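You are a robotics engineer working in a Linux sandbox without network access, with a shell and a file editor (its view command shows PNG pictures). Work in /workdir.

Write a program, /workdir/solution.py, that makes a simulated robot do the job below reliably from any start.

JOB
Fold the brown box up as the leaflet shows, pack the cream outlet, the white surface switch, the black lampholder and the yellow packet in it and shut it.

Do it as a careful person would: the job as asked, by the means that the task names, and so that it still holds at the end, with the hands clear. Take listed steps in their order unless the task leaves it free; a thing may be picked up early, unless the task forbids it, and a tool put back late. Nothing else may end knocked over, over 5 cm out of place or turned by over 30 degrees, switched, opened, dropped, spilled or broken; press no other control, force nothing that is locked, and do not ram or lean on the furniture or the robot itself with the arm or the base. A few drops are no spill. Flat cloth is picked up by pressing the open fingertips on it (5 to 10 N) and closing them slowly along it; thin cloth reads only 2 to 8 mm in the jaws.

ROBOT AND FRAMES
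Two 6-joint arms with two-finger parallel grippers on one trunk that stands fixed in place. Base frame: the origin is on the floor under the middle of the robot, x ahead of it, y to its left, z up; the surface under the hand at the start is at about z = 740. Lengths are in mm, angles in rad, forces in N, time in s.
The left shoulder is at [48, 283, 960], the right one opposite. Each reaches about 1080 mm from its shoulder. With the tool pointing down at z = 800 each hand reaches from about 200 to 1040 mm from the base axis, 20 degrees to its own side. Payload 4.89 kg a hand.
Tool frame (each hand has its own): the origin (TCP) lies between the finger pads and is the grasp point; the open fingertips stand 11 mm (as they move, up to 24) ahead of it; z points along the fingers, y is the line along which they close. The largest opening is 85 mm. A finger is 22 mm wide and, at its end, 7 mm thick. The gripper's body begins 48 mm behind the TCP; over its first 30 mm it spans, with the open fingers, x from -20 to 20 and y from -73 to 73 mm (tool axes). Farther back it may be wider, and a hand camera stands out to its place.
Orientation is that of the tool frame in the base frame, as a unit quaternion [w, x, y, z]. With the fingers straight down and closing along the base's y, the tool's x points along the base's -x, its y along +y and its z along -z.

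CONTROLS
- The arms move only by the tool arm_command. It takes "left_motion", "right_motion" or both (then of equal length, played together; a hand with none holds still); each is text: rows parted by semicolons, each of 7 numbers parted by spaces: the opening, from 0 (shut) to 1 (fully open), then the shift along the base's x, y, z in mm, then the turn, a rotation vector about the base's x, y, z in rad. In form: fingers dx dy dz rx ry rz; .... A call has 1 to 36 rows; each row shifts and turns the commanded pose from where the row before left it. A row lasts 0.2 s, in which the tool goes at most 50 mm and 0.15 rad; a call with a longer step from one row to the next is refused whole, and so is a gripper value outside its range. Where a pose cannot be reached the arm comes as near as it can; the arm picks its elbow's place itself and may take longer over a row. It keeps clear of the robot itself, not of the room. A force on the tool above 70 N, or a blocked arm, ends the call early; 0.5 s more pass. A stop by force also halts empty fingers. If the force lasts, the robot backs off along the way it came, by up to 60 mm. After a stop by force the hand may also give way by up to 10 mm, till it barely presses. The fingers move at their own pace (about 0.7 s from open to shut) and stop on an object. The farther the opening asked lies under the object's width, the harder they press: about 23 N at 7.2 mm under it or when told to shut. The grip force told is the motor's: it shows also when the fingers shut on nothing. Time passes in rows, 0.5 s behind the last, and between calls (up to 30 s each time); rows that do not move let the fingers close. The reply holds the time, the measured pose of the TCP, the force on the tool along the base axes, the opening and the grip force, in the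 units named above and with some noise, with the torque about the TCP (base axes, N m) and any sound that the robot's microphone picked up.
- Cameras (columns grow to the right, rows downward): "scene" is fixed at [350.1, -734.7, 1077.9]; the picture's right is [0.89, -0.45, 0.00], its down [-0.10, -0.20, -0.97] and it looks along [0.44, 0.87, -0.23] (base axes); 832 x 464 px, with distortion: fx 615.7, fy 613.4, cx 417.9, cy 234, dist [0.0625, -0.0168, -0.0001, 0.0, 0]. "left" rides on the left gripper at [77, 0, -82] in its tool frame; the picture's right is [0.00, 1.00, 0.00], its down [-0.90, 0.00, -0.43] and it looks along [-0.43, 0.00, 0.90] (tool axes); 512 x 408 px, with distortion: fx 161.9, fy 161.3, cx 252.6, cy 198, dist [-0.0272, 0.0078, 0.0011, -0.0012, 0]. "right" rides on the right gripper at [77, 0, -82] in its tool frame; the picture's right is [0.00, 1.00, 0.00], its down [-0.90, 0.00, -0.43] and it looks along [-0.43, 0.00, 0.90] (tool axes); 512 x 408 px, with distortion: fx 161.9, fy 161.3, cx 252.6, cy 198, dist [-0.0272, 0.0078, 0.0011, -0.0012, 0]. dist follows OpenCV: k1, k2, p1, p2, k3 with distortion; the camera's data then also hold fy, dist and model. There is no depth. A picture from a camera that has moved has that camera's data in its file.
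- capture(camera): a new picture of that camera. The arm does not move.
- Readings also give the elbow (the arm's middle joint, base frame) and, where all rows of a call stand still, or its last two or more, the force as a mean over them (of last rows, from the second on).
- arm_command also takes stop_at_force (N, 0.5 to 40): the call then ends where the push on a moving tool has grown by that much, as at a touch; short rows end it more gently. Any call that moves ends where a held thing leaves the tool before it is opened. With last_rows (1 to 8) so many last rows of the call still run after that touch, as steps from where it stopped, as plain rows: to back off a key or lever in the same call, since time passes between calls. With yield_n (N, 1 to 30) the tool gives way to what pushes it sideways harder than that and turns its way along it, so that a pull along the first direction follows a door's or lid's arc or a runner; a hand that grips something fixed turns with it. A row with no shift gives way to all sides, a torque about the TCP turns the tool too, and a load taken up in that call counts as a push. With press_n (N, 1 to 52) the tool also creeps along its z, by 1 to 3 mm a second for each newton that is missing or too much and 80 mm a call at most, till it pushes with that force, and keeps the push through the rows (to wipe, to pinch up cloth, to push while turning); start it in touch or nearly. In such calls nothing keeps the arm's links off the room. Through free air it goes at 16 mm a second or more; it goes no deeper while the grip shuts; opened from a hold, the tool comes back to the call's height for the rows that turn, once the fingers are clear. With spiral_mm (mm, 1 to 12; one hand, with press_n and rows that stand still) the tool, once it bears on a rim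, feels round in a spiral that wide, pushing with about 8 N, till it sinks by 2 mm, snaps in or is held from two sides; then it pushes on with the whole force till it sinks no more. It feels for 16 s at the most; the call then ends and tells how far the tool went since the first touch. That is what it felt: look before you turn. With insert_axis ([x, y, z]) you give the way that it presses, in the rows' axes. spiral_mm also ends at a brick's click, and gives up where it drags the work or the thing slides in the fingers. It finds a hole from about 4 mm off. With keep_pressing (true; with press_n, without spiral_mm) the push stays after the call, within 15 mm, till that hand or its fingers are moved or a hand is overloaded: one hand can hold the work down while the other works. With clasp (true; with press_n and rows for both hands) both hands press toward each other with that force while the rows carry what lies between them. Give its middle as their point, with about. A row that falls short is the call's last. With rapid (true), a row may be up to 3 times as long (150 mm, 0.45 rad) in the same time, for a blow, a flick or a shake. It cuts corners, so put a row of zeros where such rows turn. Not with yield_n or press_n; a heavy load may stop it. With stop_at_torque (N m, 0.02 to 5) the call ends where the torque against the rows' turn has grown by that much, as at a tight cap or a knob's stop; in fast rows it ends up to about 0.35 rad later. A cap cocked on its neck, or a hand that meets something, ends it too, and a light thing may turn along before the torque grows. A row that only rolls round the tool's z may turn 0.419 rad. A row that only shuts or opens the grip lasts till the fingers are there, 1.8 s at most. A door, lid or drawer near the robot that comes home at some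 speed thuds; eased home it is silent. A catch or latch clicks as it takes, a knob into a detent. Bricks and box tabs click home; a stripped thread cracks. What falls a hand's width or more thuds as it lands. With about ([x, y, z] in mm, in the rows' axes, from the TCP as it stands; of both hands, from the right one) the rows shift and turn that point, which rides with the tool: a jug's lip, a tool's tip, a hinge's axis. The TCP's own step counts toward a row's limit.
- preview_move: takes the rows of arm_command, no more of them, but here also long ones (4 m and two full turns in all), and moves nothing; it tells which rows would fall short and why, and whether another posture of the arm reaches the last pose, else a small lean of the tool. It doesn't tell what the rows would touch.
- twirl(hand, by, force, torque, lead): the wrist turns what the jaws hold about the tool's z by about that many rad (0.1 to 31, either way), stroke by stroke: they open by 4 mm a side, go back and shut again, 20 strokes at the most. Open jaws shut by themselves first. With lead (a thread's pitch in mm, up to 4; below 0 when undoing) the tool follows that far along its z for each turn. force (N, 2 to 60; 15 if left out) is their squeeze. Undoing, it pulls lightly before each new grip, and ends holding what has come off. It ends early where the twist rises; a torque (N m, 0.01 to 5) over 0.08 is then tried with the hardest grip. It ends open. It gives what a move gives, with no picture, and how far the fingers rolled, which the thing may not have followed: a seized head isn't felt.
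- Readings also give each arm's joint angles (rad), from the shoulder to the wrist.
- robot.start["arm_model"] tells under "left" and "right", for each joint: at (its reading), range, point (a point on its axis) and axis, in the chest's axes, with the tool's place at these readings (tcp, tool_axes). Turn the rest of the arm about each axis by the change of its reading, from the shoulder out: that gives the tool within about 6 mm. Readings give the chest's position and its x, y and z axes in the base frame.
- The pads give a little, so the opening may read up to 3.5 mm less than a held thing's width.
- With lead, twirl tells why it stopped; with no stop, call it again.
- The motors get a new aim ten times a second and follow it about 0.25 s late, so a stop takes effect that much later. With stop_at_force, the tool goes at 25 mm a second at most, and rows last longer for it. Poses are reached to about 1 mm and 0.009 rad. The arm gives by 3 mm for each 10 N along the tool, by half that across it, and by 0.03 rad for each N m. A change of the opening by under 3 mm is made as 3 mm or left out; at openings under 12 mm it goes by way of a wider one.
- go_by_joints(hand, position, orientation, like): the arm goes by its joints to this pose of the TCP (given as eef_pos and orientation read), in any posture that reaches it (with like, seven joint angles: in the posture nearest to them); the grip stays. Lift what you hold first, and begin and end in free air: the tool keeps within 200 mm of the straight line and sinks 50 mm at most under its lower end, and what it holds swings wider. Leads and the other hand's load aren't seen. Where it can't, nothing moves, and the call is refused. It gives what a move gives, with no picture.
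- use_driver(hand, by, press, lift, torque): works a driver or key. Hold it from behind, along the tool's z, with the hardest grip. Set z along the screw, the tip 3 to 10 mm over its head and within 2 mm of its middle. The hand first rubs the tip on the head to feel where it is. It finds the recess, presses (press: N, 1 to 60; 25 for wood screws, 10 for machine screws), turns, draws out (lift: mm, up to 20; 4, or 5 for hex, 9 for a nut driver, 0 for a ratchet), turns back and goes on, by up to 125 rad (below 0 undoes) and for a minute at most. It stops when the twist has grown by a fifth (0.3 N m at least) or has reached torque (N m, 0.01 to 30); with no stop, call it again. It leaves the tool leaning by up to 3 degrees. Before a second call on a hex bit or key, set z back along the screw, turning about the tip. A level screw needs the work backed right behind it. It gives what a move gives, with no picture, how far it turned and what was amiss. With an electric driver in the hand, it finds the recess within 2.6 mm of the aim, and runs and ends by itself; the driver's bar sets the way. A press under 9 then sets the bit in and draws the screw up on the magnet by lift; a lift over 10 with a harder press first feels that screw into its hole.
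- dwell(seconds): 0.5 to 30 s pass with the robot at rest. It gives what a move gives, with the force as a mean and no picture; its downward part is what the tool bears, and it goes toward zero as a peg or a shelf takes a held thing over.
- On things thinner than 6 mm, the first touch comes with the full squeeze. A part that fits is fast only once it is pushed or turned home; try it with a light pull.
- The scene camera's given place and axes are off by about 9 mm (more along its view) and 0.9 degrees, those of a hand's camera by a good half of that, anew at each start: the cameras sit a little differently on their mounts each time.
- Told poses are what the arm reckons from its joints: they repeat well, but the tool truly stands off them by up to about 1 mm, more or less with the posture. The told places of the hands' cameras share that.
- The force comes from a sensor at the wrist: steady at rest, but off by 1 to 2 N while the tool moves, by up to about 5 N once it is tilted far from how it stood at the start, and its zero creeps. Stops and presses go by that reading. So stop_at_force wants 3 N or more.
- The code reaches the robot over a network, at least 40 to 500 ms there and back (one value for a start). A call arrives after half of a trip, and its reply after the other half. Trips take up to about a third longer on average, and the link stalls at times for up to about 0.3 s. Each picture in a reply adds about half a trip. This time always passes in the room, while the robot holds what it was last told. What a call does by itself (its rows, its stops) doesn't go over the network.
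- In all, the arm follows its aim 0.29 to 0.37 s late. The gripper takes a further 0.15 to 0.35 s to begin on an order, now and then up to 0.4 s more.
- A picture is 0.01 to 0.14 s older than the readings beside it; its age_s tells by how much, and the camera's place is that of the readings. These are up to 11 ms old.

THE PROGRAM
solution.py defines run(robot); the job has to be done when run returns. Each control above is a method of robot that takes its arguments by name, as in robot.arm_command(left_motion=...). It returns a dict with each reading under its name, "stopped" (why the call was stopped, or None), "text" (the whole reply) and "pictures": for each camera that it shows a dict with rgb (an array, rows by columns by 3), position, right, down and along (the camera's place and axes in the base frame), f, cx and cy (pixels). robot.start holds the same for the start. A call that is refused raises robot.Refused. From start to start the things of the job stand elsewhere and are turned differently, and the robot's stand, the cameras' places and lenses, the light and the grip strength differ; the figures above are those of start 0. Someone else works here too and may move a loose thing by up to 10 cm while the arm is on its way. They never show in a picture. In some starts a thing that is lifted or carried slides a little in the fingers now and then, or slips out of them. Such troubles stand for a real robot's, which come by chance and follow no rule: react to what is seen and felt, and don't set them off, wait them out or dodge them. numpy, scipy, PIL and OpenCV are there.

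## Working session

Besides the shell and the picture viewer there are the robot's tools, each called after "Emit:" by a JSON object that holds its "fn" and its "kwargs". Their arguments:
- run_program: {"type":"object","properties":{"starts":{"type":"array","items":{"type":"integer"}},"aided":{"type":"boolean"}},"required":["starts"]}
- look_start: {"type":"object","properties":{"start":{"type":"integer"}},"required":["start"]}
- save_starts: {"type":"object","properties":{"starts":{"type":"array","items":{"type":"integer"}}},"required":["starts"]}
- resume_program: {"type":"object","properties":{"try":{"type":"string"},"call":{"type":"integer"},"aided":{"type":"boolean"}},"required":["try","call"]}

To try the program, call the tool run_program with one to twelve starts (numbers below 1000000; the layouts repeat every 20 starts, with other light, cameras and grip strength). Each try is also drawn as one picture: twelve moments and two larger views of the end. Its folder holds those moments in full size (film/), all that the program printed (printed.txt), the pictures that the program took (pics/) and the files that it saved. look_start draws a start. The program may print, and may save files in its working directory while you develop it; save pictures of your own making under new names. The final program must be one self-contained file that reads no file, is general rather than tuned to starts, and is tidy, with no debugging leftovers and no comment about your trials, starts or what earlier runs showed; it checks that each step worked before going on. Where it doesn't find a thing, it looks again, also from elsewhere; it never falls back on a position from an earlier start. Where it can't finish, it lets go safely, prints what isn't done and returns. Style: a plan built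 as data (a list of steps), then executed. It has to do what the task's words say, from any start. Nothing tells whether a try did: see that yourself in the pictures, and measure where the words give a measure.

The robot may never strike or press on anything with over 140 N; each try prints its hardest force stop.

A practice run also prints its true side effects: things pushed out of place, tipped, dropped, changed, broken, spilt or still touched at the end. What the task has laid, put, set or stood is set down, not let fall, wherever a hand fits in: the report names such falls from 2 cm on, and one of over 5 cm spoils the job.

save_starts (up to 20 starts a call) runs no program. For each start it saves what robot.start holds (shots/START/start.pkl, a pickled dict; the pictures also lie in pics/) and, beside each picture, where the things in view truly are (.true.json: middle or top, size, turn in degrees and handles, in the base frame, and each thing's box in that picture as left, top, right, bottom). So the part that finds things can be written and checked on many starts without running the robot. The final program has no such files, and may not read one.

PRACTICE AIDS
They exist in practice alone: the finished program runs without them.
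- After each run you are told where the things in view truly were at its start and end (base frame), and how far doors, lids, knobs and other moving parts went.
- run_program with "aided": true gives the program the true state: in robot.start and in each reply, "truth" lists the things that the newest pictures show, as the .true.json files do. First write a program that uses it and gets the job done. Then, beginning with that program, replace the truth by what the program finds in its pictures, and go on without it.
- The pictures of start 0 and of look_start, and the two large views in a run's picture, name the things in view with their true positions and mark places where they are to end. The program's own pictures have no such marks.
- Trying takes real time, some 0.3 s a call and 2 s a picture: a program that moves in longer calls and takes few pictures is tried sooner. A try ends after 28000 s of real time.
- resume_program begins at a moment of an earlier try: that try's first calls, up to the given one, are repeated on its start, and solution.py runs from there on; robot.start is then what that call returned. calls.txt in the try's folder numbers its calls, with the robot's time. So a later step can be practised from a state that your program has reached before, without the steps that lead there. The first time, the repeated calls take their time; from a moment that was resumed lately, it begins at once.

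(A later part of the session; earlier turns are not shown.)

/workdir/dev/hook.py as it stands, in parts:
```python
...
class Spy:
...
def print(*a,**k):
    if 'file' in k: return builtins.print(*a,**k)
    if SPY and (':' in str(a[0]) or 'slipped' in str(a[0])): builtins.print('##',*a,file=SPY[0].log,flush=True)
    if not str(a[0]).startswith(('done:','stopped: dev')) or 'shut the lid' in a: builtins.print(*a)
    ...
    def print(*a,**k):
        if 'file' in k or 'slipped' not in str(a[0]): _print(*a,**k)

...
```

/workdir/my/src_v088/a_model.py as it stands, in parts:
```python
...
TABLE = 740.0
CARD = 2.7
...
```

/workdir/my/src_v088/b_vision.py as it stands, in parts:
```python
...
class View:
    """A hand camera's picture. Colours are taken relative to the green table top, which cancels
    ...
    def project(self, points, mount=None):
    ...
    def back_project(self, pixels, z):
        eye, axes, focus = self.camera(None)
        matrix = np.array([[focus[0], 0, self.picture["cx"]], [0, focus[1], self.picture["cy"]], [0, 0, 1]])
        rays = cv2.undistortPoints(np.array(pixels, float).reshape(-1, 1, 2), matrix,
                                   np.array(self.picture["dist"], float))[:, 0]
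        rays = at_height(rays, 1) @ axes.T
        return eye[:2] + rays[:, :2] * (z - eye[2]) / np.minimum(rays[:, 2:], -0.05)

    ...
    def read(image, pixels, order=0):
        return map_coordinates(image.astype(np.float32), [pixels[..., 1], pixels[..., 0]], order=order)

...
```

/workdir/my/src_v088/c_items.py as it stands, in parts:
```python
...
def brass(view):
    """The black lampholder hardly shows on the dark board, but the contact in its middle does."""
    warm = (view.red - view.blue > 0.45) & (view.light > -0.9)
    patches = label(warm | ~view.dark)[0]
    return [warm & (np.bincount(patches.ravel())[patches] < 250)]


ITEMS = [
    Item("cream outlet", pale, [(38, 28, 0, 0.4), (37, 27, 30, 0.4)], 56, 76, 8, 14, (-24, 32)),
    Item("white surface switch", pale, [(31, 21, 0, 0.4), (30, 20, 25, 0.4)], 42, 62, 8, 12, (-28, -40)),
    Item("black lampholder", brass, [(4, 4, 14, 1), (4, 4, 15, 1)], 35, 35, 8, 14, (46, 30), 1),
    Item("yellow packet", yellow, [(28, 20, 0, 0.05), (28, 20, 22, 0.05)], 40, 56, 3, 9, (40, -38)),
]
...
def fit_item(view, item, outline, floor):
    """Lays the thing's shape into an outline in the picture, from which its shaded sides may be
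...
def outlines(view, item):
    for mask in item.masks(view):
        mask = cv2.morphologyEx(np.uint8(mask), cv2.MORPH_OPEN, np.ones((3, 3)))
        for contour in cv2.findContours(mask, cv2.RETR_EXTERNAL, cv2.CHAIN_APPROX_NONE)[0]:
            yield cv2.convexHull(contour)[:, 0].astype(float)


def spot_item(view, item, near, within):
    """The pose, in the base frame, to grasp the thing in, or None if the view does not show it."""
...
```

View /workdir/my/a.png

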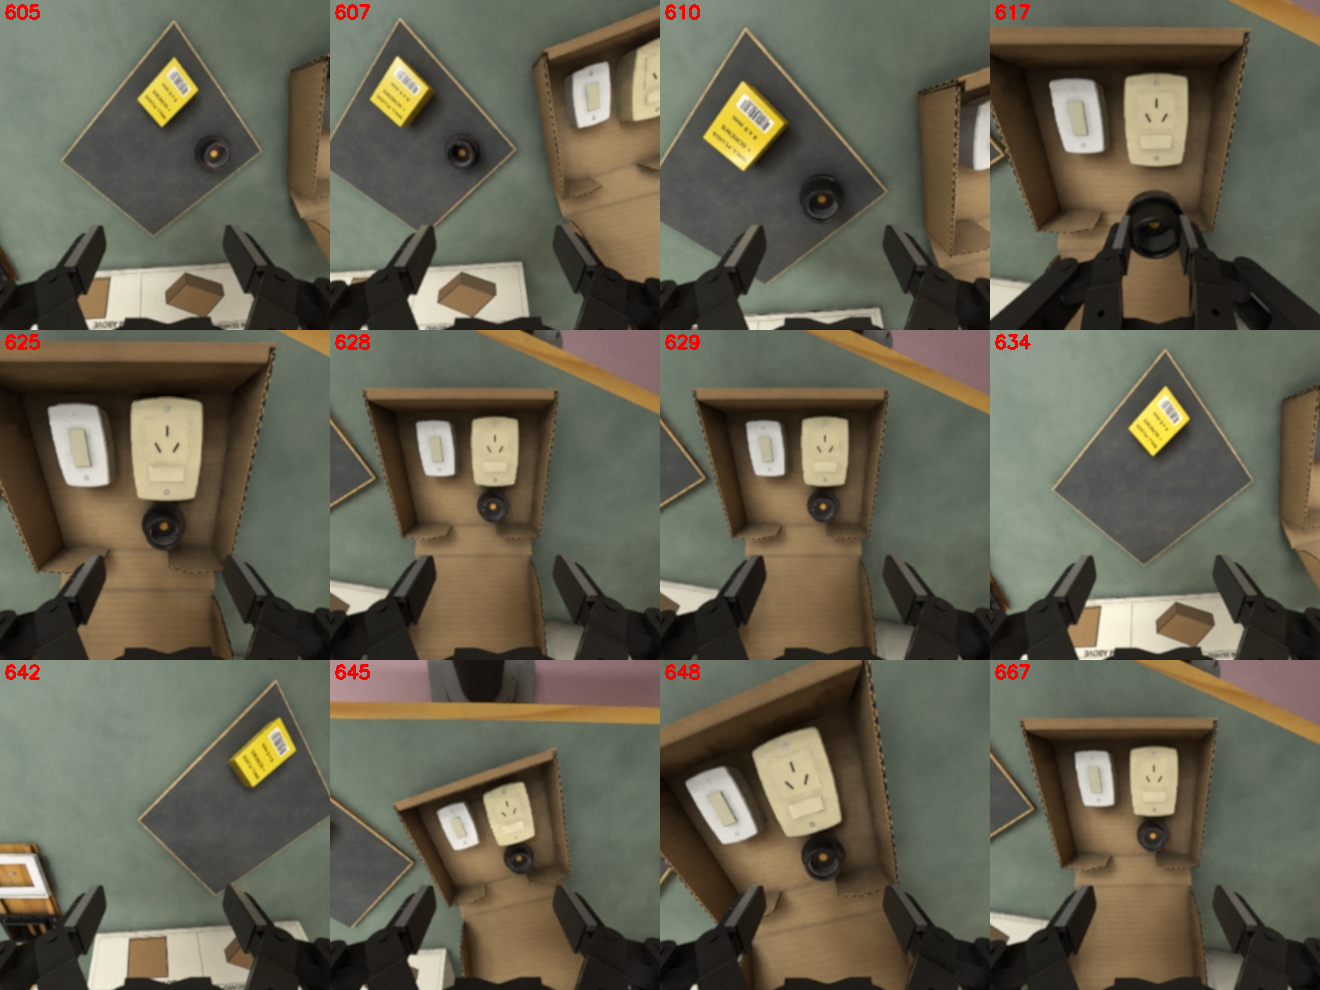

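```bash
cd /workdir && cat runs/089_start504/pics/629_right.json; echo; grep -n "HOVER\b.*=\|^HOVER\|^HIGH\|^TRAVEL" src/*.py | head; cat dev/respot.py; cat > dev/lp.py <<'E'
import json,glob,cv2,numpy as np
exec(''.join(open(f).read() for f in sorted(glob.glob('/workdir/src/*.py'))))
def load(d,n,hand='right',mount=None):
    p=json.load(open(f'{d}/pics/{n:03d}_{hand}.json')); p['rgb']=cv2.imread(f'{d}/pics/{n:03d}_{hand}.png')[...,::-1].copy()
    return View(hand,p,np.zeros(7) if mount is None else mount)
E
cat > /tmp/t.py <<'E'
exec(open('/workdir/dev/lp.py').read())
d='runs/089_start504'; it=ITEMS[2]; t=[]
for n in (605,607,625,629,645,667):
    v=load(d,n)
    print(n,v.eye.round(),spot_item(v,it,(439,40),400))
    for o in outlines(v,it):
        flat=v.back_project(o,TABLE+30); print('   ',o.mean(0).round(),flat.mean(0).round(),round(cv2.contourArea(np.float32(flat))/64,2))
    c=v.project(np.array([473,83,757.]) if n>620 else np.array([486,-160,765.])).round().astype(int)
    s=np.s_[c[1]-25:c[1]+25,c[0]-25:c[0]+25]
    warm=(v.red-v.blue>0.45)&(v.light>-0.9)
    ims=[v.picture['rgb'][s][...,::-1]]+[np.repeat(np.uint8(m[s])[...,None]*255,3,2) for m in (warm,~v.dark,brass(v)[0])]
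    t.append(cv2.resize(np.vstack(ims),None,fx=4,fy=4,interpolation=0))
cv2.imwrite('my/a.png',np.hstack(t))
E
python /tmp/t.py
```

```text
{"position": [400.8, 60.7, 983.6], "right": [-0.2985, 0.9544, -0.0033], "down": [0.8613, 0.2708, 0.4297], "along": [0.4111, 0.1254, -0.9029], "f": 161.9, "cx": 252.6, "cy": 198.0, "fy": 161.3, "dist": [-0.0272, 0.0078, 0.0011, -0.0012, 0], "model": "radial", "age_s": 0.021}
src/d_arms.py:13:HOVER, TRAVEL, HIGH = 80.0, 130.0, 334.0
src/f_steps.py:259:        arms.go(hand, arms.at(hand, z=HOVER), pose._replace(z=HOVER))
src/g_job.py:184:        arms.go(hand, arms.at(hand, z=max(HOVER, arms.at(hand).z)), Pose(*item.slot, HOVER, width=OPEN))
import sys,pickle,glob
exec(''.join(open(f).read() for f in sorted(glob.glob('/workdir/src/*.py'))))
from multiprocessing import Pool
np.set_printoptions(precision=1,suppress=True,linewidth=200)
def one(f):
    d=pickle.load(open(f,'rb')); v=View(*d['view']); item=[i for i in ITEMS if i.name==d['item']][0]
    t=d['truth'][item.name]; r=spot_item(v,item,d['near'],d['within'])
    if t is None: return None
    kind={260:'far',130:'close'}.get(d['within'],'slot')
    there=np.linalg.norm(np.array(t['centre'][:2])-d['near'])<d['within']
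    if r is None: return f,item.name,kind,there,None
    fw=v.axes[:2,2]; a=np.degrees(np.arctan2(fw[1],fw[0]))
    e=lay(np.array([r.x,r.y])-t['centre'][:2],(0,0,-a))
    return f,item.name,kind,there,np.array([*e,wrap(r.roll-t['yaw']-90,item.period),r.z-item.grasp-(t['centre'][2]-740)])
fs=sorted(f for t in sys.argv[1:] for f in glob.glob(f'/workdir/runs/{t}*/spot*.pkl'))
R=[r for r in Pool(4).map(one,fs) if r]
for it in ITEMS:
    for k in ('far','close','slot'):
        S=[r for r in R if r[1]==it.name and r[2]==k]; E=np.array([r[4] for r in S if r[4] is not None])
        print(it.name[:6],k,len(S),'mean',E.mean(0),'sd',E.std(0),'max',abs(E[:,:3]).max(0),'missed',[r[0].split('runs/')[1] for r in S if r[3] and r[4] is None][:5])
print([(r[0].split('runs/')[1],r[2],int(np.hypot(*r[4][:2]))) for r in R if r[4] is not None and np.hypot(*r[4][:2])>15])
605 [ 447. -229.  984.] None
    [304. 153.] [ 482. -162.] 1.62
607 [ 446. -119.  984.] Pose(x=np.float64(483.38301005260763), y=np.float64(-160.34208967131278), z=24.0, roll=np.float64(-0.00011962796591191704), lean_x=0, lean_y=0, width=0)
    [222. 152.] [ 482. -159.] 0.71
625 [401.  60. 914.] Pose(x=np.float64(469.92367732387066), y=np.float64(82.85282719835882), z=np.float32(16.025), roll=np.float64(0.3211717974120063), lean_x=0, lean_y=0, width=0)
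    [254. 196.] [464.  81.] 0.88
629 [401.  61. 984.] None
    [253. 176.] [466.  81.] 1.65
645 [361.  41. 984.] Pose(x=np.float64(469.74648709415675), y=np.float64(82.4181538030917), z=np.float32(15.9125), roll=np.float64(0.4335921290952385), lean_x=0, lean_y=0, width=0)
    [279. 198.] [463.  80.] 1.33
667 [400.  60. 983.] None
    [252. 175.] [465.  80.] 1.55
```

View /workdir/my/a.png

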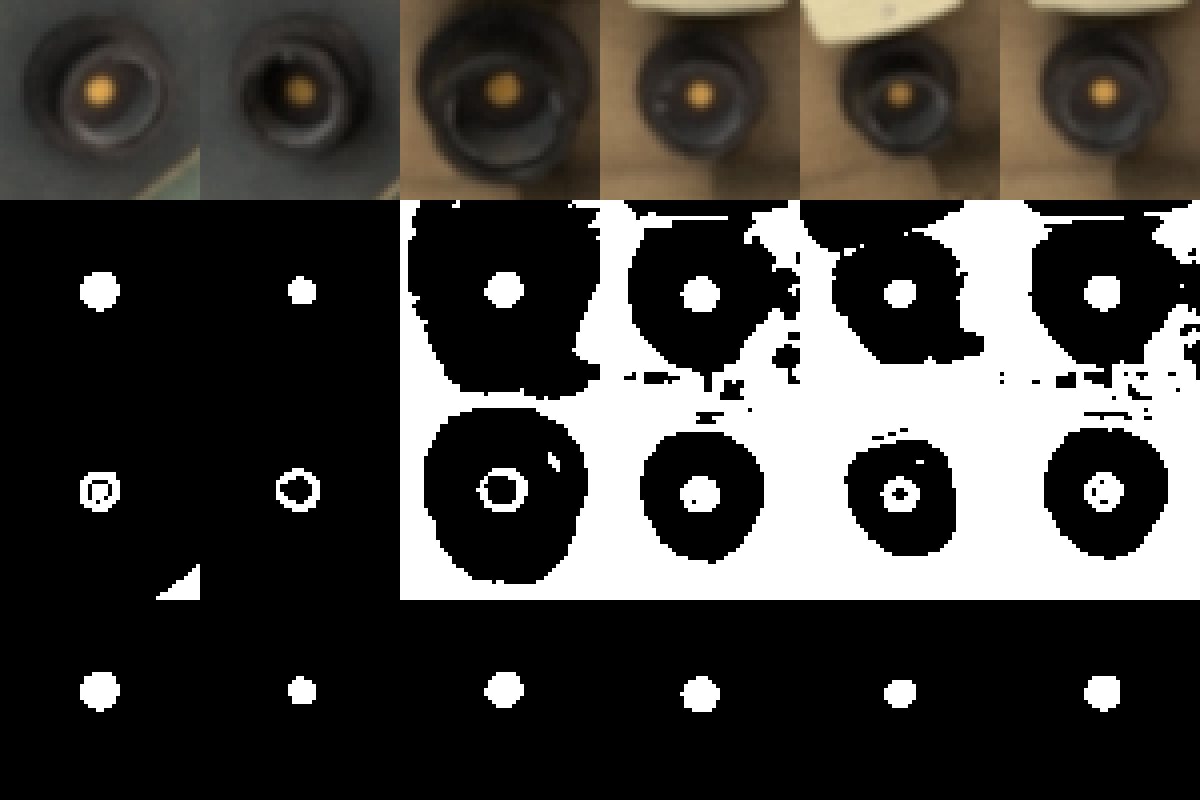

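```bash
cd /workdir && ls -d runs/*/ | wc -l; for t in 061 065 066 067 069 078 079 087; do echo $t $(ls runs/$t*/spot*.pkl 2>/dev/null | wc -l); done; cat > /tmp/t2.py <<'E'
import pickle,sys
exec(open('/workdir/dev/lp.py').read())
from multiprocessing import Pool
def one(f):
    d=pickle.load(open(f,'rb')); item=[i for i in ITEMS if i.name==d['item']][0]; t=d['truth'][item.name]
    if t is None: return None
    v=View(*d['view']); best=None
    for o in outlines(v,item):
        flat=v.back_project(o,TABLE+30)
        if np.linalg.norm(flat.mean(0)-t['centre'][:2])>20: continue
        size=cv2.contourArea(np.float32(flat))/(4*np.prod(item.rings[0][:2]))
        if size<.1: continue
        m,x=fit_item(v,item,o,10 if d['within'] in(260,130) else CARD)
        if best is None or m<best[0]: best=(m,size)
    return f,item.name,d['within'],v.eye[2],best
fs=sorted(f for t in ('061','066','067','078','079','087') for f in glob.glob(f'/workdir/runs/{t}*/spot*.pkl'))
R=[r for r in Pool(2).map(one,fs) if r]
np.set_printoptions(precision=2,suppress=True)
for it in ITEMS:
  for k in ('far','close','slot'):
    S=[r for r in R if r[1]==it.name and {260:'far',130:'close'}.get(r[2],'slot')==k]
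    B=np.array([r[4] for r in S if r[4]])
    print(it.name[:6],k,len(S),len(B),'misfit',np.percentile(B[:,0],[0,50,90,100]),'size',np.percentile(B[:,1],[0,50,100]),'high',sum(r[3]>950 for r in S))
E
python /tmp/t2.py
```

```text
174
061 49
065 138
066 102
067 102
069 514
078 90
079 113
087 94
cream  far 47 47 misfit [ 0.29  0.63  1.25 24.81] size [0.32 0.97 1.19] high 47
cream  close 50 50 misfit [0.29 0.46 0.69 0.89] size [0.95 1.01 1.05] high 0
cream  slot 46 46 misfit [0.27 0.44 0.63 4.53] size [0.77 0.89 0.95] high 0
white  far 45 45 misfit [0.17 0.43 0.85 1.4 ] size [0.87 0.93 0.98] high 45
white  close 52 52 misfit [0.16 0.35 0.5  1.76] size [0.88 0.94 1.02] high 0
white  slot 43 42 misfit [0.22 0.33 0.52 0.92] size [0.79 0.82 0.92] high 0
black  far 45 45 misfit [0.38 1.24 1.77 2.09] size [0.38 0.97 1.51] high 45
black  close 45 43 misfit [0.12 0.29 0.48 0.9 ] size [0.42 0.66 0.94] high 0
black  slot 42 42 misfit [0.24 1.09 1.54 1.9 ] size [0.6  0.94 1.34] high 0
yellow far 44 44 misfit [0.58 1.13 1.63 1.8 ] size [1.06 1.19 1.34] high 44
yellow close 47 46 misfit [0.51 0.85 1.12 1.19] size [1.16 1.22 1.41] high 0
yellow slot 44 42 misfit [0.59 0.99 1.14 1.26] size [1.04 1.1  1.15] high 0
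```

```bash
cd /workdir && cat src/d_arms.py; cat dev/sur.py; grep -v "arm_command$\|capture$\|dwell$" runs/089_start516/calls.txt | cut -c1-170 | tail -42
```

```text
# ----------------------------------------------------------------------------------------- moving

# The point between the fingertips, z above the table. With roll 0 the jaws close along y and the
# camera is on the -x side; lean is the angle by which the wrist stands off toward x and y.
Pose = namedtuple("Pose", "x y z roll lean_x lean_y width", defaults=(0, 0, 0, 0))

DOWN = np.diag([-1.0, 1.0, -1.0])
ARM_BASE = {hand: np.array([60.0, 420.0 * s]) for hand, s in SIDE.items()}
WRIST = 266.0
OPEN = 85.0
HOVER, TRAVEL, HIGH = 80.0, 130.0, 334.0


def tool_axes(pose):
    return turn([-pose.lean_y, pose.lean_x, 0]) @ turn([0, 0, pose.roll]) @ DOWN


def tip_ahead(width):
    return np.interp(width, [0, 13, 26, 42, 51, 68, 85], [24, 24.3, 23.8, 22.2, 20.7, 16.8, 10.9])


def tcp(pose):
    return np.array([pose.x, pose.y, TABLE + pose.z]) - tool_axes(pose)[:, 2] * tip_ahead(pose.width)


def wrist_reach(z):
    """How far from its arm's base a wrist can be at this height above the table."""
    return np.hypot(np.sqrt(780 ** 2 - (TABLE + z - 960) ** 2) + 100, 127) - 8


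def shifted(pose, place):
    x, y = lay(pose[:2], place)
    lean_x, lean_y = lay(pose[4:6], (0, 0, place[2]))
    return Pose(x, y, pose.z, pose.roll + place[2], lean_x, lean_y, pose.width)


class Arms:
    """Moves the hands through poses that are given in the frame at self.place."""

    def __init__(self, robot):
        self.robot, self.reading, self.place = robot, robot.start, np.zeros(3)
        self.aim = {hand: Pose(0, 0, 0, width=OPEN) for hand in HANDS}
        self.sync(*HANDS)

    def measured(self, hand):
        aim = self.aim[hand]
        axes = Rotation.from_quat(np.roll(self.reading[hand + "_orientation"], -1)).as_matrix()
        slant = np.linalg.norm(axes[:2, 2]) + 1e-9
        lean = -axes[:2, 2] / slant * np.degrees(np.arctan2(slant, -axes[2, 2]))
        upright = turn([lean[1], -lean[0], 0]) @ axes @ DOWN
        roll = aim.roll + wrap(np.degrees(np.arctan2(upright[1, 0], upright[0, 0])) - aim.roll)
        tip = self.reading[hand + "_eef_pos"] + axes[:, 2] * tip_ahead(aim.width) - (0, 0, TABLE)
        return Pose(*tip, roll, *lean, aim.width)

    def sync(self, *hands):
        self.aim.update({hand: self.measured(hand) for hand in hands})

    def from_base(self, pose):
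        return shifted(pose, (*lay(-self.place[:2], (0, 0, -self.place[2])), -self.place[2]))

    def at(self, hand, **changes):
        return self.from_base(self.measured(hand))._replace(**changes)

    def force(self, hand):
        return turn([0, 0, -self.place[2]]) @ self.reading[hand + "_ft_force"]

    def in_base(self, hand, pose):
        """The pose in the base frame, leaning toward the arm's base if it is out of reach upright."""
        pose = shifted(pose, self.place)
        wrist = pose[:3] - tool_axes(pose)[:, 2] * WRIST
        back = ARM_BASE[hand] - wrist[:2]
        excess = np.clip(np.linalg.norm(back) - wrist_reach(wrist[2]), 0, 150)
        lean = pose[4:6] + back / np.linalg.norm(back) * np.degrees(np.arcsin(excess / WRIST))
        return pose._replace(lean_x=lean[0], lean_y=lean[1])

    def fill_in(self, hands, goals, step, swing):
        """The poses, one for each hand and row, on straight lines from the present aims through the goals."""
        way = [[self.aim[hand] for hand in hands]]
        for goal in goals:
            start = [a._replace(width=b.width) for a, b in zip(way[-1], goal)]
            count = max(max(np.linalg.norm(tcp(b) - tcp(a)) / step, np.linalg.norm(np.subtract(b, a)[3:6]) / swing)
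                        for a, b in zip(start, goal))
            line = np.linspace(start, goal, int(count) + 2)[int(start == way[-1]):]
            way += [[Pose(*pose) for pose in poses] for poses in line]
        return way[1:]

    def row(self, hand, pose):
        before, self.aim[hand] = self.aim[hand], pose
        twist = Rotation.from_matrix(tool_axes(pose) @ tool_axes(before).T).as_rotvec()
        return " ".join(f"{v:.5f}" for v in [pose.width / OPEN, *(tcp(pose) - tcp(before)), *twist])

    def move(self, paths, step, swing=7.5, still=0, carrying=False, **options):
        """Runs each hand's list of poses, step mm and swing degrees a row, and then still rows of rest.
        Returns whether it was ended by a touch that was asked for, or by the loss of what is carried."""
        goals = [[self.in_base(hand, pose) for hand, pose in zip(paths, poses)] for poses in zip(*paths.values())]
        way = self.fill_in(paths, goals + goals[-1:] * still, step, swing)
        while way:
            part, way = way[:36], way[36:]
            motion = {hand + "_motion": ";".join(self.row(hand, poses[i]) for poses in part)
                      for i, hand in enumerate(paths)}
            self.reading = self.robot.arm_command(**motion, **options)
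            stop = self.reading["stopped"]
            if stop or "press_n" in options:
                self.sync(*paths)
            if stop and ("as was asked" in stop or carrying and "left the tool" in stop):
                return True
            if stop and "left the tool" not in stop:
                raise Failed(stop)
            if stop:
                row = int(re.search(r"row (\d+)", stop)[1])
                way = self.fill_in(paths, part[min(row, len(part) - 1):] + way, step, swing)
        return False

    def is_at(self, hand, goal, tolerance):
        now, goal = self.measured(hand), self.in_base(hand, goal)
        return np.max(np.abs(np.subtract(now, goal))) < tolerance

    def travel(self, step=44, **goals):
        """Takes one hand or both through free air, each to one pose."""
        for tolerance in (1.5, 3, 3):
            if all(self.is_at(hand, goal, tolerance) for hand, goal in goals.items()):
                return
            self.sync(*goals)
            self.move({hand: [goal] for hand, goal in goals.items()}, step, still=1)
        if not all(self.is_at(hand, goal, 6) for hand, goal in goals.items()):
            raise Failed("a hand does not get to its place")

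    def go(self, hand, *poses, step=44):
        for pose in poses:
            self.travel(step, **{hand: pose})

    def push(self, hand, *poses, step=8, **options):
        """Follows the poses whatever the card does."""
        return self.move({hand: poses}, step, **options)

    def touch(self, hand, pose, force=4, step=2):
        """Goes toward the pose until the hand meets something. Returns whether it did."""
        return self.push(hand, pose, step=step, stop_at_force=force)

    def grip(self, hand, width):
        self.sync(hand)
        self.push(hand, self.at(hand, width=width), step=20, still=5)
        return self.reading[hand + "_grip_width"]

    def let_go(self, hand):
        """Opens the jaws if they are shut on something."""
        width = self.reading[hand + "_grip_width"]
        if self.aim[hand].width < min(width - 1.2, 25):
            self.grip(hand, min(width + 14, OPEN))

    def press(self, hand, pose, force, **options):
        """Comes down on a surface at the pose and bears on it."""
        self.sync(hand)
        if self.touch(hand, pose._replace(z=pose.z + 10), 8, 5):
            raise Failed("the hand meets something above its place")
        if not self.touch(hand, pose._replace(z=pose.z - 7), 5):
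            raise Failed("the hand finds nothing to press on")
        self.push(hand, self.at(hand), still=5, press_n=force, insert_axis=[0, 0, -1], **options)

    def wait(self, seconds):
        self.reading = self.robot.dwell(seconds=seconds)
import sys,pickle,glob,json
exec(''.join(open(f).read() for f in sorted(glob.glob('/workdir/src/*.py'))))
np.set_printoptions(precision=2,suppress=True,linewidth=200)
def load(d,n=12,skip=0):
    M={h:np.zeros(7) for h in HANDS}; V=[]
    for f in [f for f in sorted(glob.glob(d+'/pics/*.png')) if '/000_' not in f and 'scene' not in f][skip:skip+n]:
        p=json.load(open(f[:-3]+'json')); p['rgb']=cv2.imread(f)[...,::-1].copy(); h=f.split('_')[-1][:-4]; V.append(View(h,p,M[h]))
    return V,M
def classes(v):
    im=np.zeros((*v.size,3),np.uint8); im[v.bare]=(90,60,160); im[v.table]=(0,140,0); im[v.card]=(220,150,60); im[v.dark]=(60,60,60); return im
if __name__=='__main__':
    V,M=load(sys.argv[1])
    box=search_box(V[:4:2],{},[(600,200,h) for h in (0,90,180,270)],240,45); print(box)
    box,err,count=fit_box(V,box,{"x":20,"y":20,"heading":5},(14,9,4,2,2),True); print(box,count,M)
    print([sum(len(r) for r in v.find_edges(box,2).values()) for v in V])
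    S=[V[i] for i in (2,4,8)]
    cv2.imwrite('my/s.png',np.vstack([np.hstack([v.picture['rgb'] for v in S]),np.hstack([classes(v) for v in S])])[...,::-1])
```

```bash
cd /workdir && python - <<'E'
import glob,json,os
import numpy as np
d='runs/089_start516'
calls=[l.split() for l in open(d+'/calls.txt')]
caps=[c for c in calls if c[-1]=='capture']
fs=[f for f in sorted(glob.glob(d+'/pics/*.json')) if '/000_' not in f and 'true' not in f]
print(len(caps),len(fs))
for c,f in zip(caps,fs):
    if 520<int(c[0])<680:
        p=json.load(open(f)); print(c[0],c[1],os.path.basename(f)[:-5],np.round(p['position']).astype(int))
E
ls runs/089_start516/film; cat dev/hook.py | head -120
```

```text
164 164
523 1155.2 577_left [590 409 845]
524 1155.4 578_right [ 605   54 1077]
545 1216.2 600_left [539 396 976]
546 1216.3 601_right [542 156 976]
548 1217.8 603_left [474 354 976]
549 1217.9 604_right [476 194 977]
558 1244.3 614_left [ 447  348 1002]
559 1244.4 615_right [ 322   -6 1077]
567 1259.5 623_left [ 464  361 1003]
568 1259.6 624_right [ 322   -6 1077]
577 1278.5 633_left [ 710  345 1034]
578 1278.6 634_right [446 231 845]
592 1317.9 649_left [514 466 976]
593 1318.0 650_right [416 247 976]
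595 1319.8 652_left [438 457 976]
596 1320.0 653_right [371 311 977]
605 1341.8 662_left [734 332 994]
606 1341.9 663_right [464 234 846]
621 1383.8 679_left [544 467 976]
622 1383.9 680_right [430 254 977]
624 1386.3 682_left [466 461 977]
625 1386.4 683_right [392 319 977]
636 1418.2 694_left [ 500  282 1003]
637 1418.2 695_right [ 460   -4 1077]
646 1437.3 704_left [ 750  324 1033]
647 1437.4 705_right [516 158 845]
663 1483.2 722_left [532 404 976]
664 1483.3 723_right [479 169 977]
666 1485.7 725_left [459 378 976]
667 1485.8 726_right [424 222 976]
672 1495.8 731_right [461 -14 984]
675 1499.0 734_right [375 -48 914]
00_0s.png
01_56s.png
02_96s.png
03_171s.png
04_266s.png
05_410s.png
06_572s.png
07_839s.png
08_990s.png
09_1225s.png
10_1442s.png
11_1732s.png


# ======================= development only =======================
import pickle, time
np.set_printoptions(precision=1, suppress=True, linewidth=200)
SH={'front wall':'F','wall top':'T','inner wall':'I','left side':'Ls','right side':'Rs','left front ear':'Lf','right front ear':'Rf','left back ear':'Lb','right back ear':'Rb','back wall':'B','lid':'lid','left wing':'Lw','right wing':'Rw','flap':'fl','bottom':'tip'}
TN={k:'brown box '+k.replace(' wing',' lid wing').replace('flap','lid flap') for k in SH}
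class Spy:
    def __init__(s,r): s.r=r; s.start=r.start; s.Refused=r.Refused; s.n=DEV.get('call',0); s.T={}; s.fresh={}; s.log=open('trace.txt','w'); s.job=None; s.la={}; s.note(r.start); s.t=0
    def note(s,r):
        s.fresh={t['name']:t for t in r.get('truth',[])}; s.T.update(s.fresh)
    def angles(s): return {k:s.fresh[n]['now'] for k,n in TN.items() if 'now' in s.fresh.get(n,{})}
    def place(s):
        T=s.fresh
        if 'brown box' not in T: return None
        t=T['brown box']; a=t['yaw']+90; A=[a]; C=[]
        for n,k in (('front wall',1),('back wall',-1)):
            if 'brown box '+n in T: x=T['brown box '+n]['axis']; A.append(a+wrap(np.degrees(np.arctan2(-k*x[0],k*x[1]))-a))
        a=np.mean([x for x in A if abs(x-a)<2])
        if 'brown box back wall' in T and t['tilt']>1: return np.array([*(np.array(T['brown box back wall']['pivot'][:2])-lay((81.5,0),(0,0,a))),wrap(a)])
        C=[t['centre'][:2]]+[np.array(T['brown box '+n]['pivot'][:2])-lay(p,(0,0,a)) for n,p in {'front wall':(-81.7,0),'back wall':(81.5,0),'left side':(0,91.4),'right side':(0,-91.4)}.items() if 'brown box '+n in T]
        return np.array([*np.mean(C,0),wrap(a)])
    def say(s,*a): print(*a); print(*a,file=s.log,flush=True)
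    def quiet(s,*a): print(*a,file=s.log,flush=True)
    def __getattr__(s,name):
        def call(**kw):
            r=getattr(s.r,name)(**kw); s.n+=1; s.note(r)
            if name!='capture':
                s.t=r['time_s']; A=s.job.arms; old=A.reading; A.reading=r; o=f"{s.n} {s.t:.0f}s "+' '.join(k for k in kw if 'motion' not in k)
                for h in HANDS:
                    if h+'_motion' in kw or name=='dwell':
                        p=A.at(h); f=np.array(r[h+'_ft_force'],float); f[:2]=lay(f[:2],(0,0,-A.place[2]))
                        o+=f" {h[0]}({p.x:.0f},{p.y:.0f},{p.z:.1f} r{p.roll:.0f} l{p.lean_x:.0f},{p.lean_y:.0f} w{r[h+'_grip_width']:.0f}) f{np.round(f).astype(int).tolist()}".replace(', ',',')
                    elif np.linalg.norm(r[h+'_ft_force'])>5: o+=f" [{h[0]}{np.linalg.norm(r[h+'_ft_force']):.0f}]"
                A.reading=old
                o+=' '+' '.join(f'{SH[k]}{v:.0f}' for k,v in s.angles().items() if abs(v)>1.5 and abs(v-s.la.get(k,0))>1.5); s.la={**s.la,**{k:v for k,v in s.angles().items() if abs(v-s.la.get(k,0))>1.5}}
                print(o,'STOP' if r['stopped'] else '',file=s.log,flush=True)
                for l in r['text'].split('\n'):
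                    if not l.startswith(('stops so','time_s','left_','right_','chest','left joints','right joints','stopped')): (s.quiet if 'click' in l else s.say)(f'  {s.n}>',l[:190])
            return r
        return call
LOOKS=[]
_locate=Job.locate
def locate(self,views,box,hinges=()):
    S=self.robot; rec=dict(n=S.n,views=[(v.hand,v.picture,v.mount.copy()) for v in views],box=dict(box),hinges=list(hinges),place=S.place(),angles=S.angles()); LOOKS.append(rec)
    pickle.dump(rec,open(f'look{S.n:04d}.pkl','wb')); t=time.time()
    b=_locate(self,views,box,hinges); p=S.place(); A=S.angles()
    if b is None: S.say(f'  {S.n} locate none'); return b
    o=f"  {S.n} at {place_of(b)} moved {place_of(b)-place_of(box)}"+(f" err {place_of(b)-p}" if p is not None else '')+' '+' '.join(f"{SH[k]}{b[k]:.0f}"+(f"/{A[k]:.0f}" if k in A else '') for k in b if k in SH and (k in hinges or abs(b[k]-A.get(k,b[k]))>5))+f' c{conflict(views,b):.3f} {time.time()-t:.0f}s'
    print(o,file=S.log,flush=True)
    return b
Job.locate=locate
def _note(self,tag):
    S=self.robot; S.capture(camera='scene'); print('  note',tag,' '.join(f'{SH[k]}{v:.0f}' for k,v in S.angles().items() if k in ('back wall','lid','flap')),file=S.log,flush=True)
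Job.note=_note
_spot=spot_item
def spot_item(view,item,near,within):
    S=SPY[0]; r=_spot(view,item,near,within); t=S.T.get(item.name)
    pickle.dump(dict(view=(view.hand,view.picture,view.mount.copy()),item=item.name,near=np.array(near),within=within,truth={i.name:S.T.get(i.name) for i in ITEMS}),open(f'spot{S.n:04d}_{len(SPY)}.pkl','wb')); SPY.append(0)
    o=f'  {S.n} spot {item.name[:5]} '+('none' if r is None else f'{np.array(r[:4])}')
    if r and t: o+=f" err {np.array([r.x-t['centre'][0],r.y-t['centre'][1],wrap(r.roll-t['yaw']-90,item.period)])}"
    print(o,file=S.log,flush=True); return r
SPY=[]
_perform=Job.perform
def perform(self,steps):
    S=self.robot; i=len(PLAN)-len(steps); self.arms.wait(0.5)
    pickle.dump({k:(v.__dict__ if k=='room' else v) for k,v in self.__dict__.items() if k not in('robot','arms','homes')}|{'aim':{h:tuple(p) for h,p in self.arms.aim.items()}},open(f'state{i}.pkl','wb'))
    S.quiet(f"[{i}] call {S.n} {S.t:.0f}s margin {self.room.step_margin(steps[0],self.box,self.arms.place):.0f}")
    if i>=DEV.get('until',99): raise Failed('dev end')
    _perform(self,steps)
Job.perform=perform
_survey=Job.survey
def survey(self):
    self.robot.job=self
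    if 'state' in DEV:
        d=pickle.load(open(DEV['state'],'rb')); room=Room.__new__(Room); room.__dict__.update(d.pop('room')); aim=d.pop('aim')
        self.__dict__.update(d,room=room); self.arms.aim={h:Pose(*p) for h,p in aim.items()}; self.keep(self.box); self.arms.sync(*HANDS)
        if self.robot.start.get('truth') is not None: self.robot.capture(camera='scene')
    else:
        _survey(self); p=self.robot.place(); print('survey',self.arms.place,'err',None if p is None else self.arms.place-p,'edge',self.room.edge,'board',self.board)
Job.survey=survey
import builtins
def print(*a,**k):
    if 'file' in k: return builtins.print(*a,**k)
    if SPY and (':' in str(a[0]) or 'slipped' in str(a[0])): builtins.print('##',*a,file=SPY[0].log,flush=True)
    if not str(a[0]).startswith(('done:','stopped: dev')) or 'shut the lid' in a: builtins.print(*a)
_run=run
def run(robot):
    global PLAN
    FULL=PLAN
    class Part(list):
        def __iter__(s): return iter(FULL[DEV.get('first',0):])
    PLAN=Part(FULL); SPY.append(Spy(robot)); _run(SPY[0])

if DEV.get('drop'):
    _move=Arms.move; DROPPED=set(); RNG=[]
    def move(self,paths,step,swing=7.5,still=0,carrying=False,**o):
        if carrying and step==25 and paths['right'][0].width not in DROPPED and paths['right'][0].width in [i.width-i.squeeze for i in ITEMS if i.period>1 or DEV['drop']>50]:
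            if not RNG: RNG.append(np.random.default_rng(DEV['drop']))
            goal=paths['right'][0]; DROPPED.add(goal.width)
            way=[p[0] for p in self.fill_in(paths,[[self.in_base('right',goal)]],step,swing)]
            y0=RNG[0].uniform(-115,-75); k=int(np.argmin([abs(self.from_base(p).y-y0) for p in way]))
            way=way[:k]+[p._replace(width=p.width+22) for p in (way[k:]+way[-1:]*4)[:4]]
            while way:
                part,way=way[:36],way[36:]
                self.reading=self.robot.arm_command(right_motion=';'.join(self.row('right',p) for p in part))
            self.sync('right'); S=self.robot; S.capture(camera='right')
            it=[i for i in ITEMS if goal.width+i.squeeze in (i.width,i.length)][0]; t=S.fresh.get(it.name)
            S.say('drop',it.name[:6],round(y0),t and (np.round(self.from_base(Pose(*t['centre']))[:3]),t['tilt']))
            return True
        return _move(self,paths,step,swing,still,carrying,**o)
    Arms.move=move
    _perform2=Job.perform
    def perform2(self,steps):
        try: _perform2(self,steps)
        except Failed as e:
            if not steps[0].item: raise
            self.robot.say('GAVE UP',steps[0].name)
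    Job.perform=perform2
    _print=print
```

```bash
cd /workdir && sed -n '574,665p' runs/089_start516/calls.txt | awk '{printf "%s %s %s; ",$1,$2,substr($4,1,3)}'; python - <<'E'
import cv2,numpy as np
d='runs/089_start516/pics/'
ns=['633_left','634_right','649_left','650_right','662_left','663_right','679_left','680_right','704_left','705_right','722_left','723_right']
t=[]
for n in ns:
    a=cv2.resize(cv2.imread(d+f'{n}.png'),(384,306),interpolation=cv2.INTER_AREA); cv2.putText(a,str(n),(4,18),0,.6,(0,0,255),2); t.append(a)
cv2.imwrite('my/a.png',np.vstack([np.hstack(t[i:i+4]) for i in range(0,12,4)]))
E
cat src/e_room.py; cat dev/xb.sh
```

```text
574 1274.2 arm; 575 1277.3 arm; 576 1278.4 arm; 577 1278.5 cap; 578 1278.6 cap; 579 1280.6 arm; 580 1283.4 arm; 581 1285.5 arm; 582 1288.5 arm; 583 1299.1 dwe; 584 1302.8 arm; 585 1306.3 arm; 586 1307.7 arm; 587 1308.8 arm; 588 1311.4 arm; 589 1312.9 arm; 590 1314.3 arm; 591 1317.8 arm; 592 1317.9 cap; 593 1318.0 cap; 594 1319.8 arm; 595 1319.8 cap; 596 1320.0 cap; 597 1327.2 arm; 598 1328.5 arm; 599 1329.9 arm; 600 1332.8 arm; 601 1335.2 arm; 602 1337.1 arm; 603 1340.2 arm; 604 1341.7 arm; 605 1341.8 cap; 606 1341.9 cap; 607 1345.1 arm; 608 1347.9 arm; 609 1350.0 arm; 610 1353.2 arm; 611 1363.8 dwe; 612 1368.2 arm; 613 1370.3 arm; 614 1372.9 arm; 615 1375.0 arm; 616 1376.4 arm; 617 1377.6 arm; 618 1378.8 arm; 619 1380.1 arm; 620 1383.7 arm; 621 1383.8 cap; 622 1383.9 cap; 623 1386.2 arm; 624 1386.3 cap; 625 1386.4 cap; 626 1395.9 arm; 627 1397.8 arm; 628 1399.2 arm; 629 1402.1 arm; 630 1404.1 arm; 631 1412.0 arm; 632 1414.0 arm; 633 1415.6 arm; 634 1416.7 arm; 635 1418.1 arm; 636 1418.2 cap; 637 1418.2 cap; 638 1422.3 arm; 639 1423.7 arm; 640 1425.1 arm; 641 1428.0 arm; 642 1430.3 arm; 643 1433.0 arm; 644 1436.1 arm;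 645 1437.2 arm; 646 1437.3 cap; 647 1437.4 cap; 648 1439.7 arm; 649 1442.4 arm; 650 1444.6 arm; 651 1452.5 arm; 652 1453.5 arm; 653 1464.0 dwe; 654 1467.9 arm; 655 1470.1 arm; 656 1472.3 arm; 657 1474.5 arm; 658 1475.8 arm; 659 1477.0 arm; 660 1478.2 arm; 661 1479.5 arm; 662 1483.1 arm; 663 1483.2 cap; 664 1483.3 cap; 665 1485.7 arm; 

# ------------------------------------------------------------------------------------ making room

class Room:
    """What stands round the box. All that the views do not show as bare table counts as tall, and
    so does all behind it; only the board with its things is low."""

    CELL, CORNER, SHAPE = 4, np.array([100, -500]), (280, 350)

    def __init__(self, views, box, board):
        cells = grid(*map(np.arange, self.SHAPE)) * self.CELL + self.CORNER
        free = np.zeros(len(cells), bool)
        for view in views:
            blank = cv2.dilate(view.silhouette(box), np.ones((5, 5), np.uint8))
            bare = cv2.blur(np.float32(view.table | (blank > 0)), (3, 3))
            slant = np.linalg.norm(cells - view.eye[:2], axis=1) / (view.eye[2] - TABLE)
            free |= np.all([view.read(bare, view.project(at_height(cells, TABLE + z))) > 0.6
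                            for z in (0, np.clip(70 * (slant - 0.25), 0, 70))], 0)
        free = cv2.morphologyEx(np.uint8(free).reshape(self.SHAPE), cv2.MORPH_CLOSE, np.ones((3, 3))) > 0
        middle = int((box["y"] - self.CORNER[1]) / self.CELL)
        first = np.argmax(free[:, middle - 50:middle + 50].mean(1) > 0.7)
        self.edge = self.CORNER[0] + first * self.CELL - 25
        free[:first + 3] = True
        beyond = np.max(abs(lay(cells - board[:2], (0, 0, -board[2]))) - BOARD, 1).reshape(self.SHAPE)
        tall = np.maximum.accumulate(~free & (beyond > 14), 0)
        self.gaps = {name: (distance_transform_edt(~taken) - distance_transform_edt(taken)) * self.CELL
                     for name, taken in (("tall", tall), ("any", tall | (beyond < 0)))}

    def gap(self, kind, points, places):
        cells = (lay(points, places) - self.CORNER) / self.CELL
        gaps = map_coordinates(self.gaps[kind], cells.reshape(-1, 2).T, order=1, mode="nearest")
        return gaps.reshape(cells.shape[:-1])

    def card_margin(self, box, places):
        """By how much the box, at each of the places, is clear of things and of the table's edge."""
        rim, places = rim_points(box), places[..., None, :]
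        clear = self.gap("any", rim[:, :2], places) - np.where(rim[:, 2] > TABLE + 65, 45, 6)
        corners = lay(PANELS["bottom"].outline, places)[..., 0]
        return np.minimum(clear.min(-1), corners.min(-1) - self.edge - 6)

    def hand_margin(self, hand, pose, places):
        """By how much the hand, at a pose in the box frame, is clear of things and within its reach."""
        def point(*offset):
            return pose[:3] + tool_axes(pose) @ offset

        margins = [self.gap("tall", point(77, 0, -106)[:2], places) - 35]
        for s in (1, -1):
            finger = point(0, s * (pose.width / 2 + 3), 0)
            margins.append(self.gap("tall", point(0, s * 30, -90)[:2], places) - 42)
            margins.append(self.gap("any" if finger[2] < 50 else "tall", finger[:2], places) - 17)
        if pose.z <= 0:
            margins.append(abs(lay(pose[:2], places)[..., 0] - self.edge) - 22)
        wrist = point(0, 0, -WRIST)
        xy = lay(wrist[:2], places)
        away = {name: np.linalg.norm(xy - base, axis=-1) for name, base in ARM_BASE.items()}
        spare = wrist_reach(wrist[2]) + (35 if pose.z < TRAVEL else 90) - away[hand]
        return np.min([*margins, away["left"] - 290, away["right"] - 290, xy[..., 0] - 210, spare], 0)

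    def step_margin(self, step, box, places):
        hands = [self.hand_margin(hand, pose, places)
                 for hand, poses in ((step.hand, step.work), (OTHER[step.hand], step.hold))
                 for pose in [*poses, *lookouts(hand, *step.look)]]
        for pose in step.near:
            hands += [wrist_margin(step.hand, pose, step.hold[0], places),
                      wrist_margin(OTHER[step.hand], step.hold[0], pose, places)]
        return np.min([*hands, self.card_margin(box, places), 3 * (32 - abs(places[..., 2]))], 0)

    def station(self, steps, box):
        """Where to lay the box so that as many of the next steps as can be have room.
        Returns that place and the steps that it serves."""
        places = grid(self.edge + np.arange(90, 340, 8), box["y"] + np.arange(-160, 161, 8),
                      np.arange(-25, 26, 5))
        margins = np.minimum.accumulate([self.step_margin(step, shape, places)
                                         for step, shape in zip(steps, shapes_before(steps, box))], 0)
        served = np.maximum(np.sum(margins > 8, 0), 1)
        spare = np.minimum(margins[served - 1, np.arange(len(places))], 25)
        best = np.argmax(15 * served + np.where(spare > 8, 2, 20) * (spare - 8) - effort(place_of(box), places) / 12)
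        return places[best], steps[:served[best]]

    def next_place(self, box, goal):
        """Where to slide the box next, on a short way to the goal along which it meets nothing."""
        start = place_of(box)
        vias = start + grid(np.arange(-120, 121, 30), np.arange(-180, 181, 30),
                            np.linspace(0, goal[2] - start[2], 5))
        vias = np.vstack([goal, vias[effort(start, vias) > 25]])
        share = np.linspace(0, 1, 9)[:, None, None]
        margins = self.card_margin(box, np.vstack([start + share * (vias - start), vias + share * (goal - vias)]))
        clear = np.minimum(margins.min(0), min(margins[0, 0] - 2, margins[-1, 0] - 2, 15))
        via = vias[np.argmax(20 * clear - effort(start, vias) - effort(vias, goal))]
        return start + (via - start) * min(1, 170 / max(effort(start, via), 1))


def wrist_margin(hand, pose, other_pose, places):
    """By how much the other hand is clear of this one's wrist link, which points back along its arm."""
    own, other = (p[:3] - tool_axes(p)[:, 2] * WRIST for p in (pose, other_pose))
    wrist = lay(own[:2], places)
    x, y = np.moveaxis(ARM_BASE[hand] - wrist, -1, 0)
    back = np.degrees(np.arctan2(y, x) + SIDE[hand] * np.arctan2(130, np.hypot(x, y)))
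    apart = np.linalg.norm(lay((100, 0), at_height(wrist, back)) - lay(other[:2], places), axis=-1)
    return np.hypot(apart, max(own[2] - other[2] - 20, 0)) - 88


def effort(start, goal):
    return np.linalg.norm((goal - start)[..., :2], axis=-1) + 3 * abs(goal - start)[..., 2]


def lookouts(hand, x, y):
    """Where a hand waits and looks from, above its own side of the box, and where it takes a second look."""
    return Pose(x, y * SIDE[hand], TRAVEL), Pose(x - 65, (y - 40) * SIDE[hand], TRAVEL)


def folded(box, step):
    return box | {name: fold.angle for name, fold in step.folds.items()} | step.sets


def shapes_before(steps, box):
    for step in steps:
        yield box
        box = folded(box, step)
#!/bin/bash
# xb.sh TRY STEP CALL FILE : experiment FILE (defines exp(job, step)) from call CALL of TRY, with the job state of STEP
cd /workdir; d=$(ls -d runs/$1*)
cat src/*.py > solution.py
echo "DEV=dict(first=$2,call=$3,state='/workdir/$d/state$2.pkl')" >> solution.py; cat dev/hook.py >> solution.py
cat >> solution.py <<EOT
def run(robot):
    S=Spy(robot); SPY.append(S); job=Job(S); job.survey()
    for h in HANDS: job.arms.aim[h]=job.arms.aim[h]._replace(width=float(np.clip(robot.start[h+'_grip_width'],0,85)) if robot.start[h+'_grip_width']>2 else 0)
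    job.arms.sync(*HANDS); job.robot.capture(camera='scene'); p=S.place()
    if p is not None: job.keep(job.box|dict(zip(PLACE,p)))
    print('place',job.arms.place)
    try: exp(job,PLAN[$2])
    except Failed as e: print('failed',e)
EOT
cat $4 >> solution.py
python -c "exec(open('solution.py').read())"; echo resume $d call $3
```

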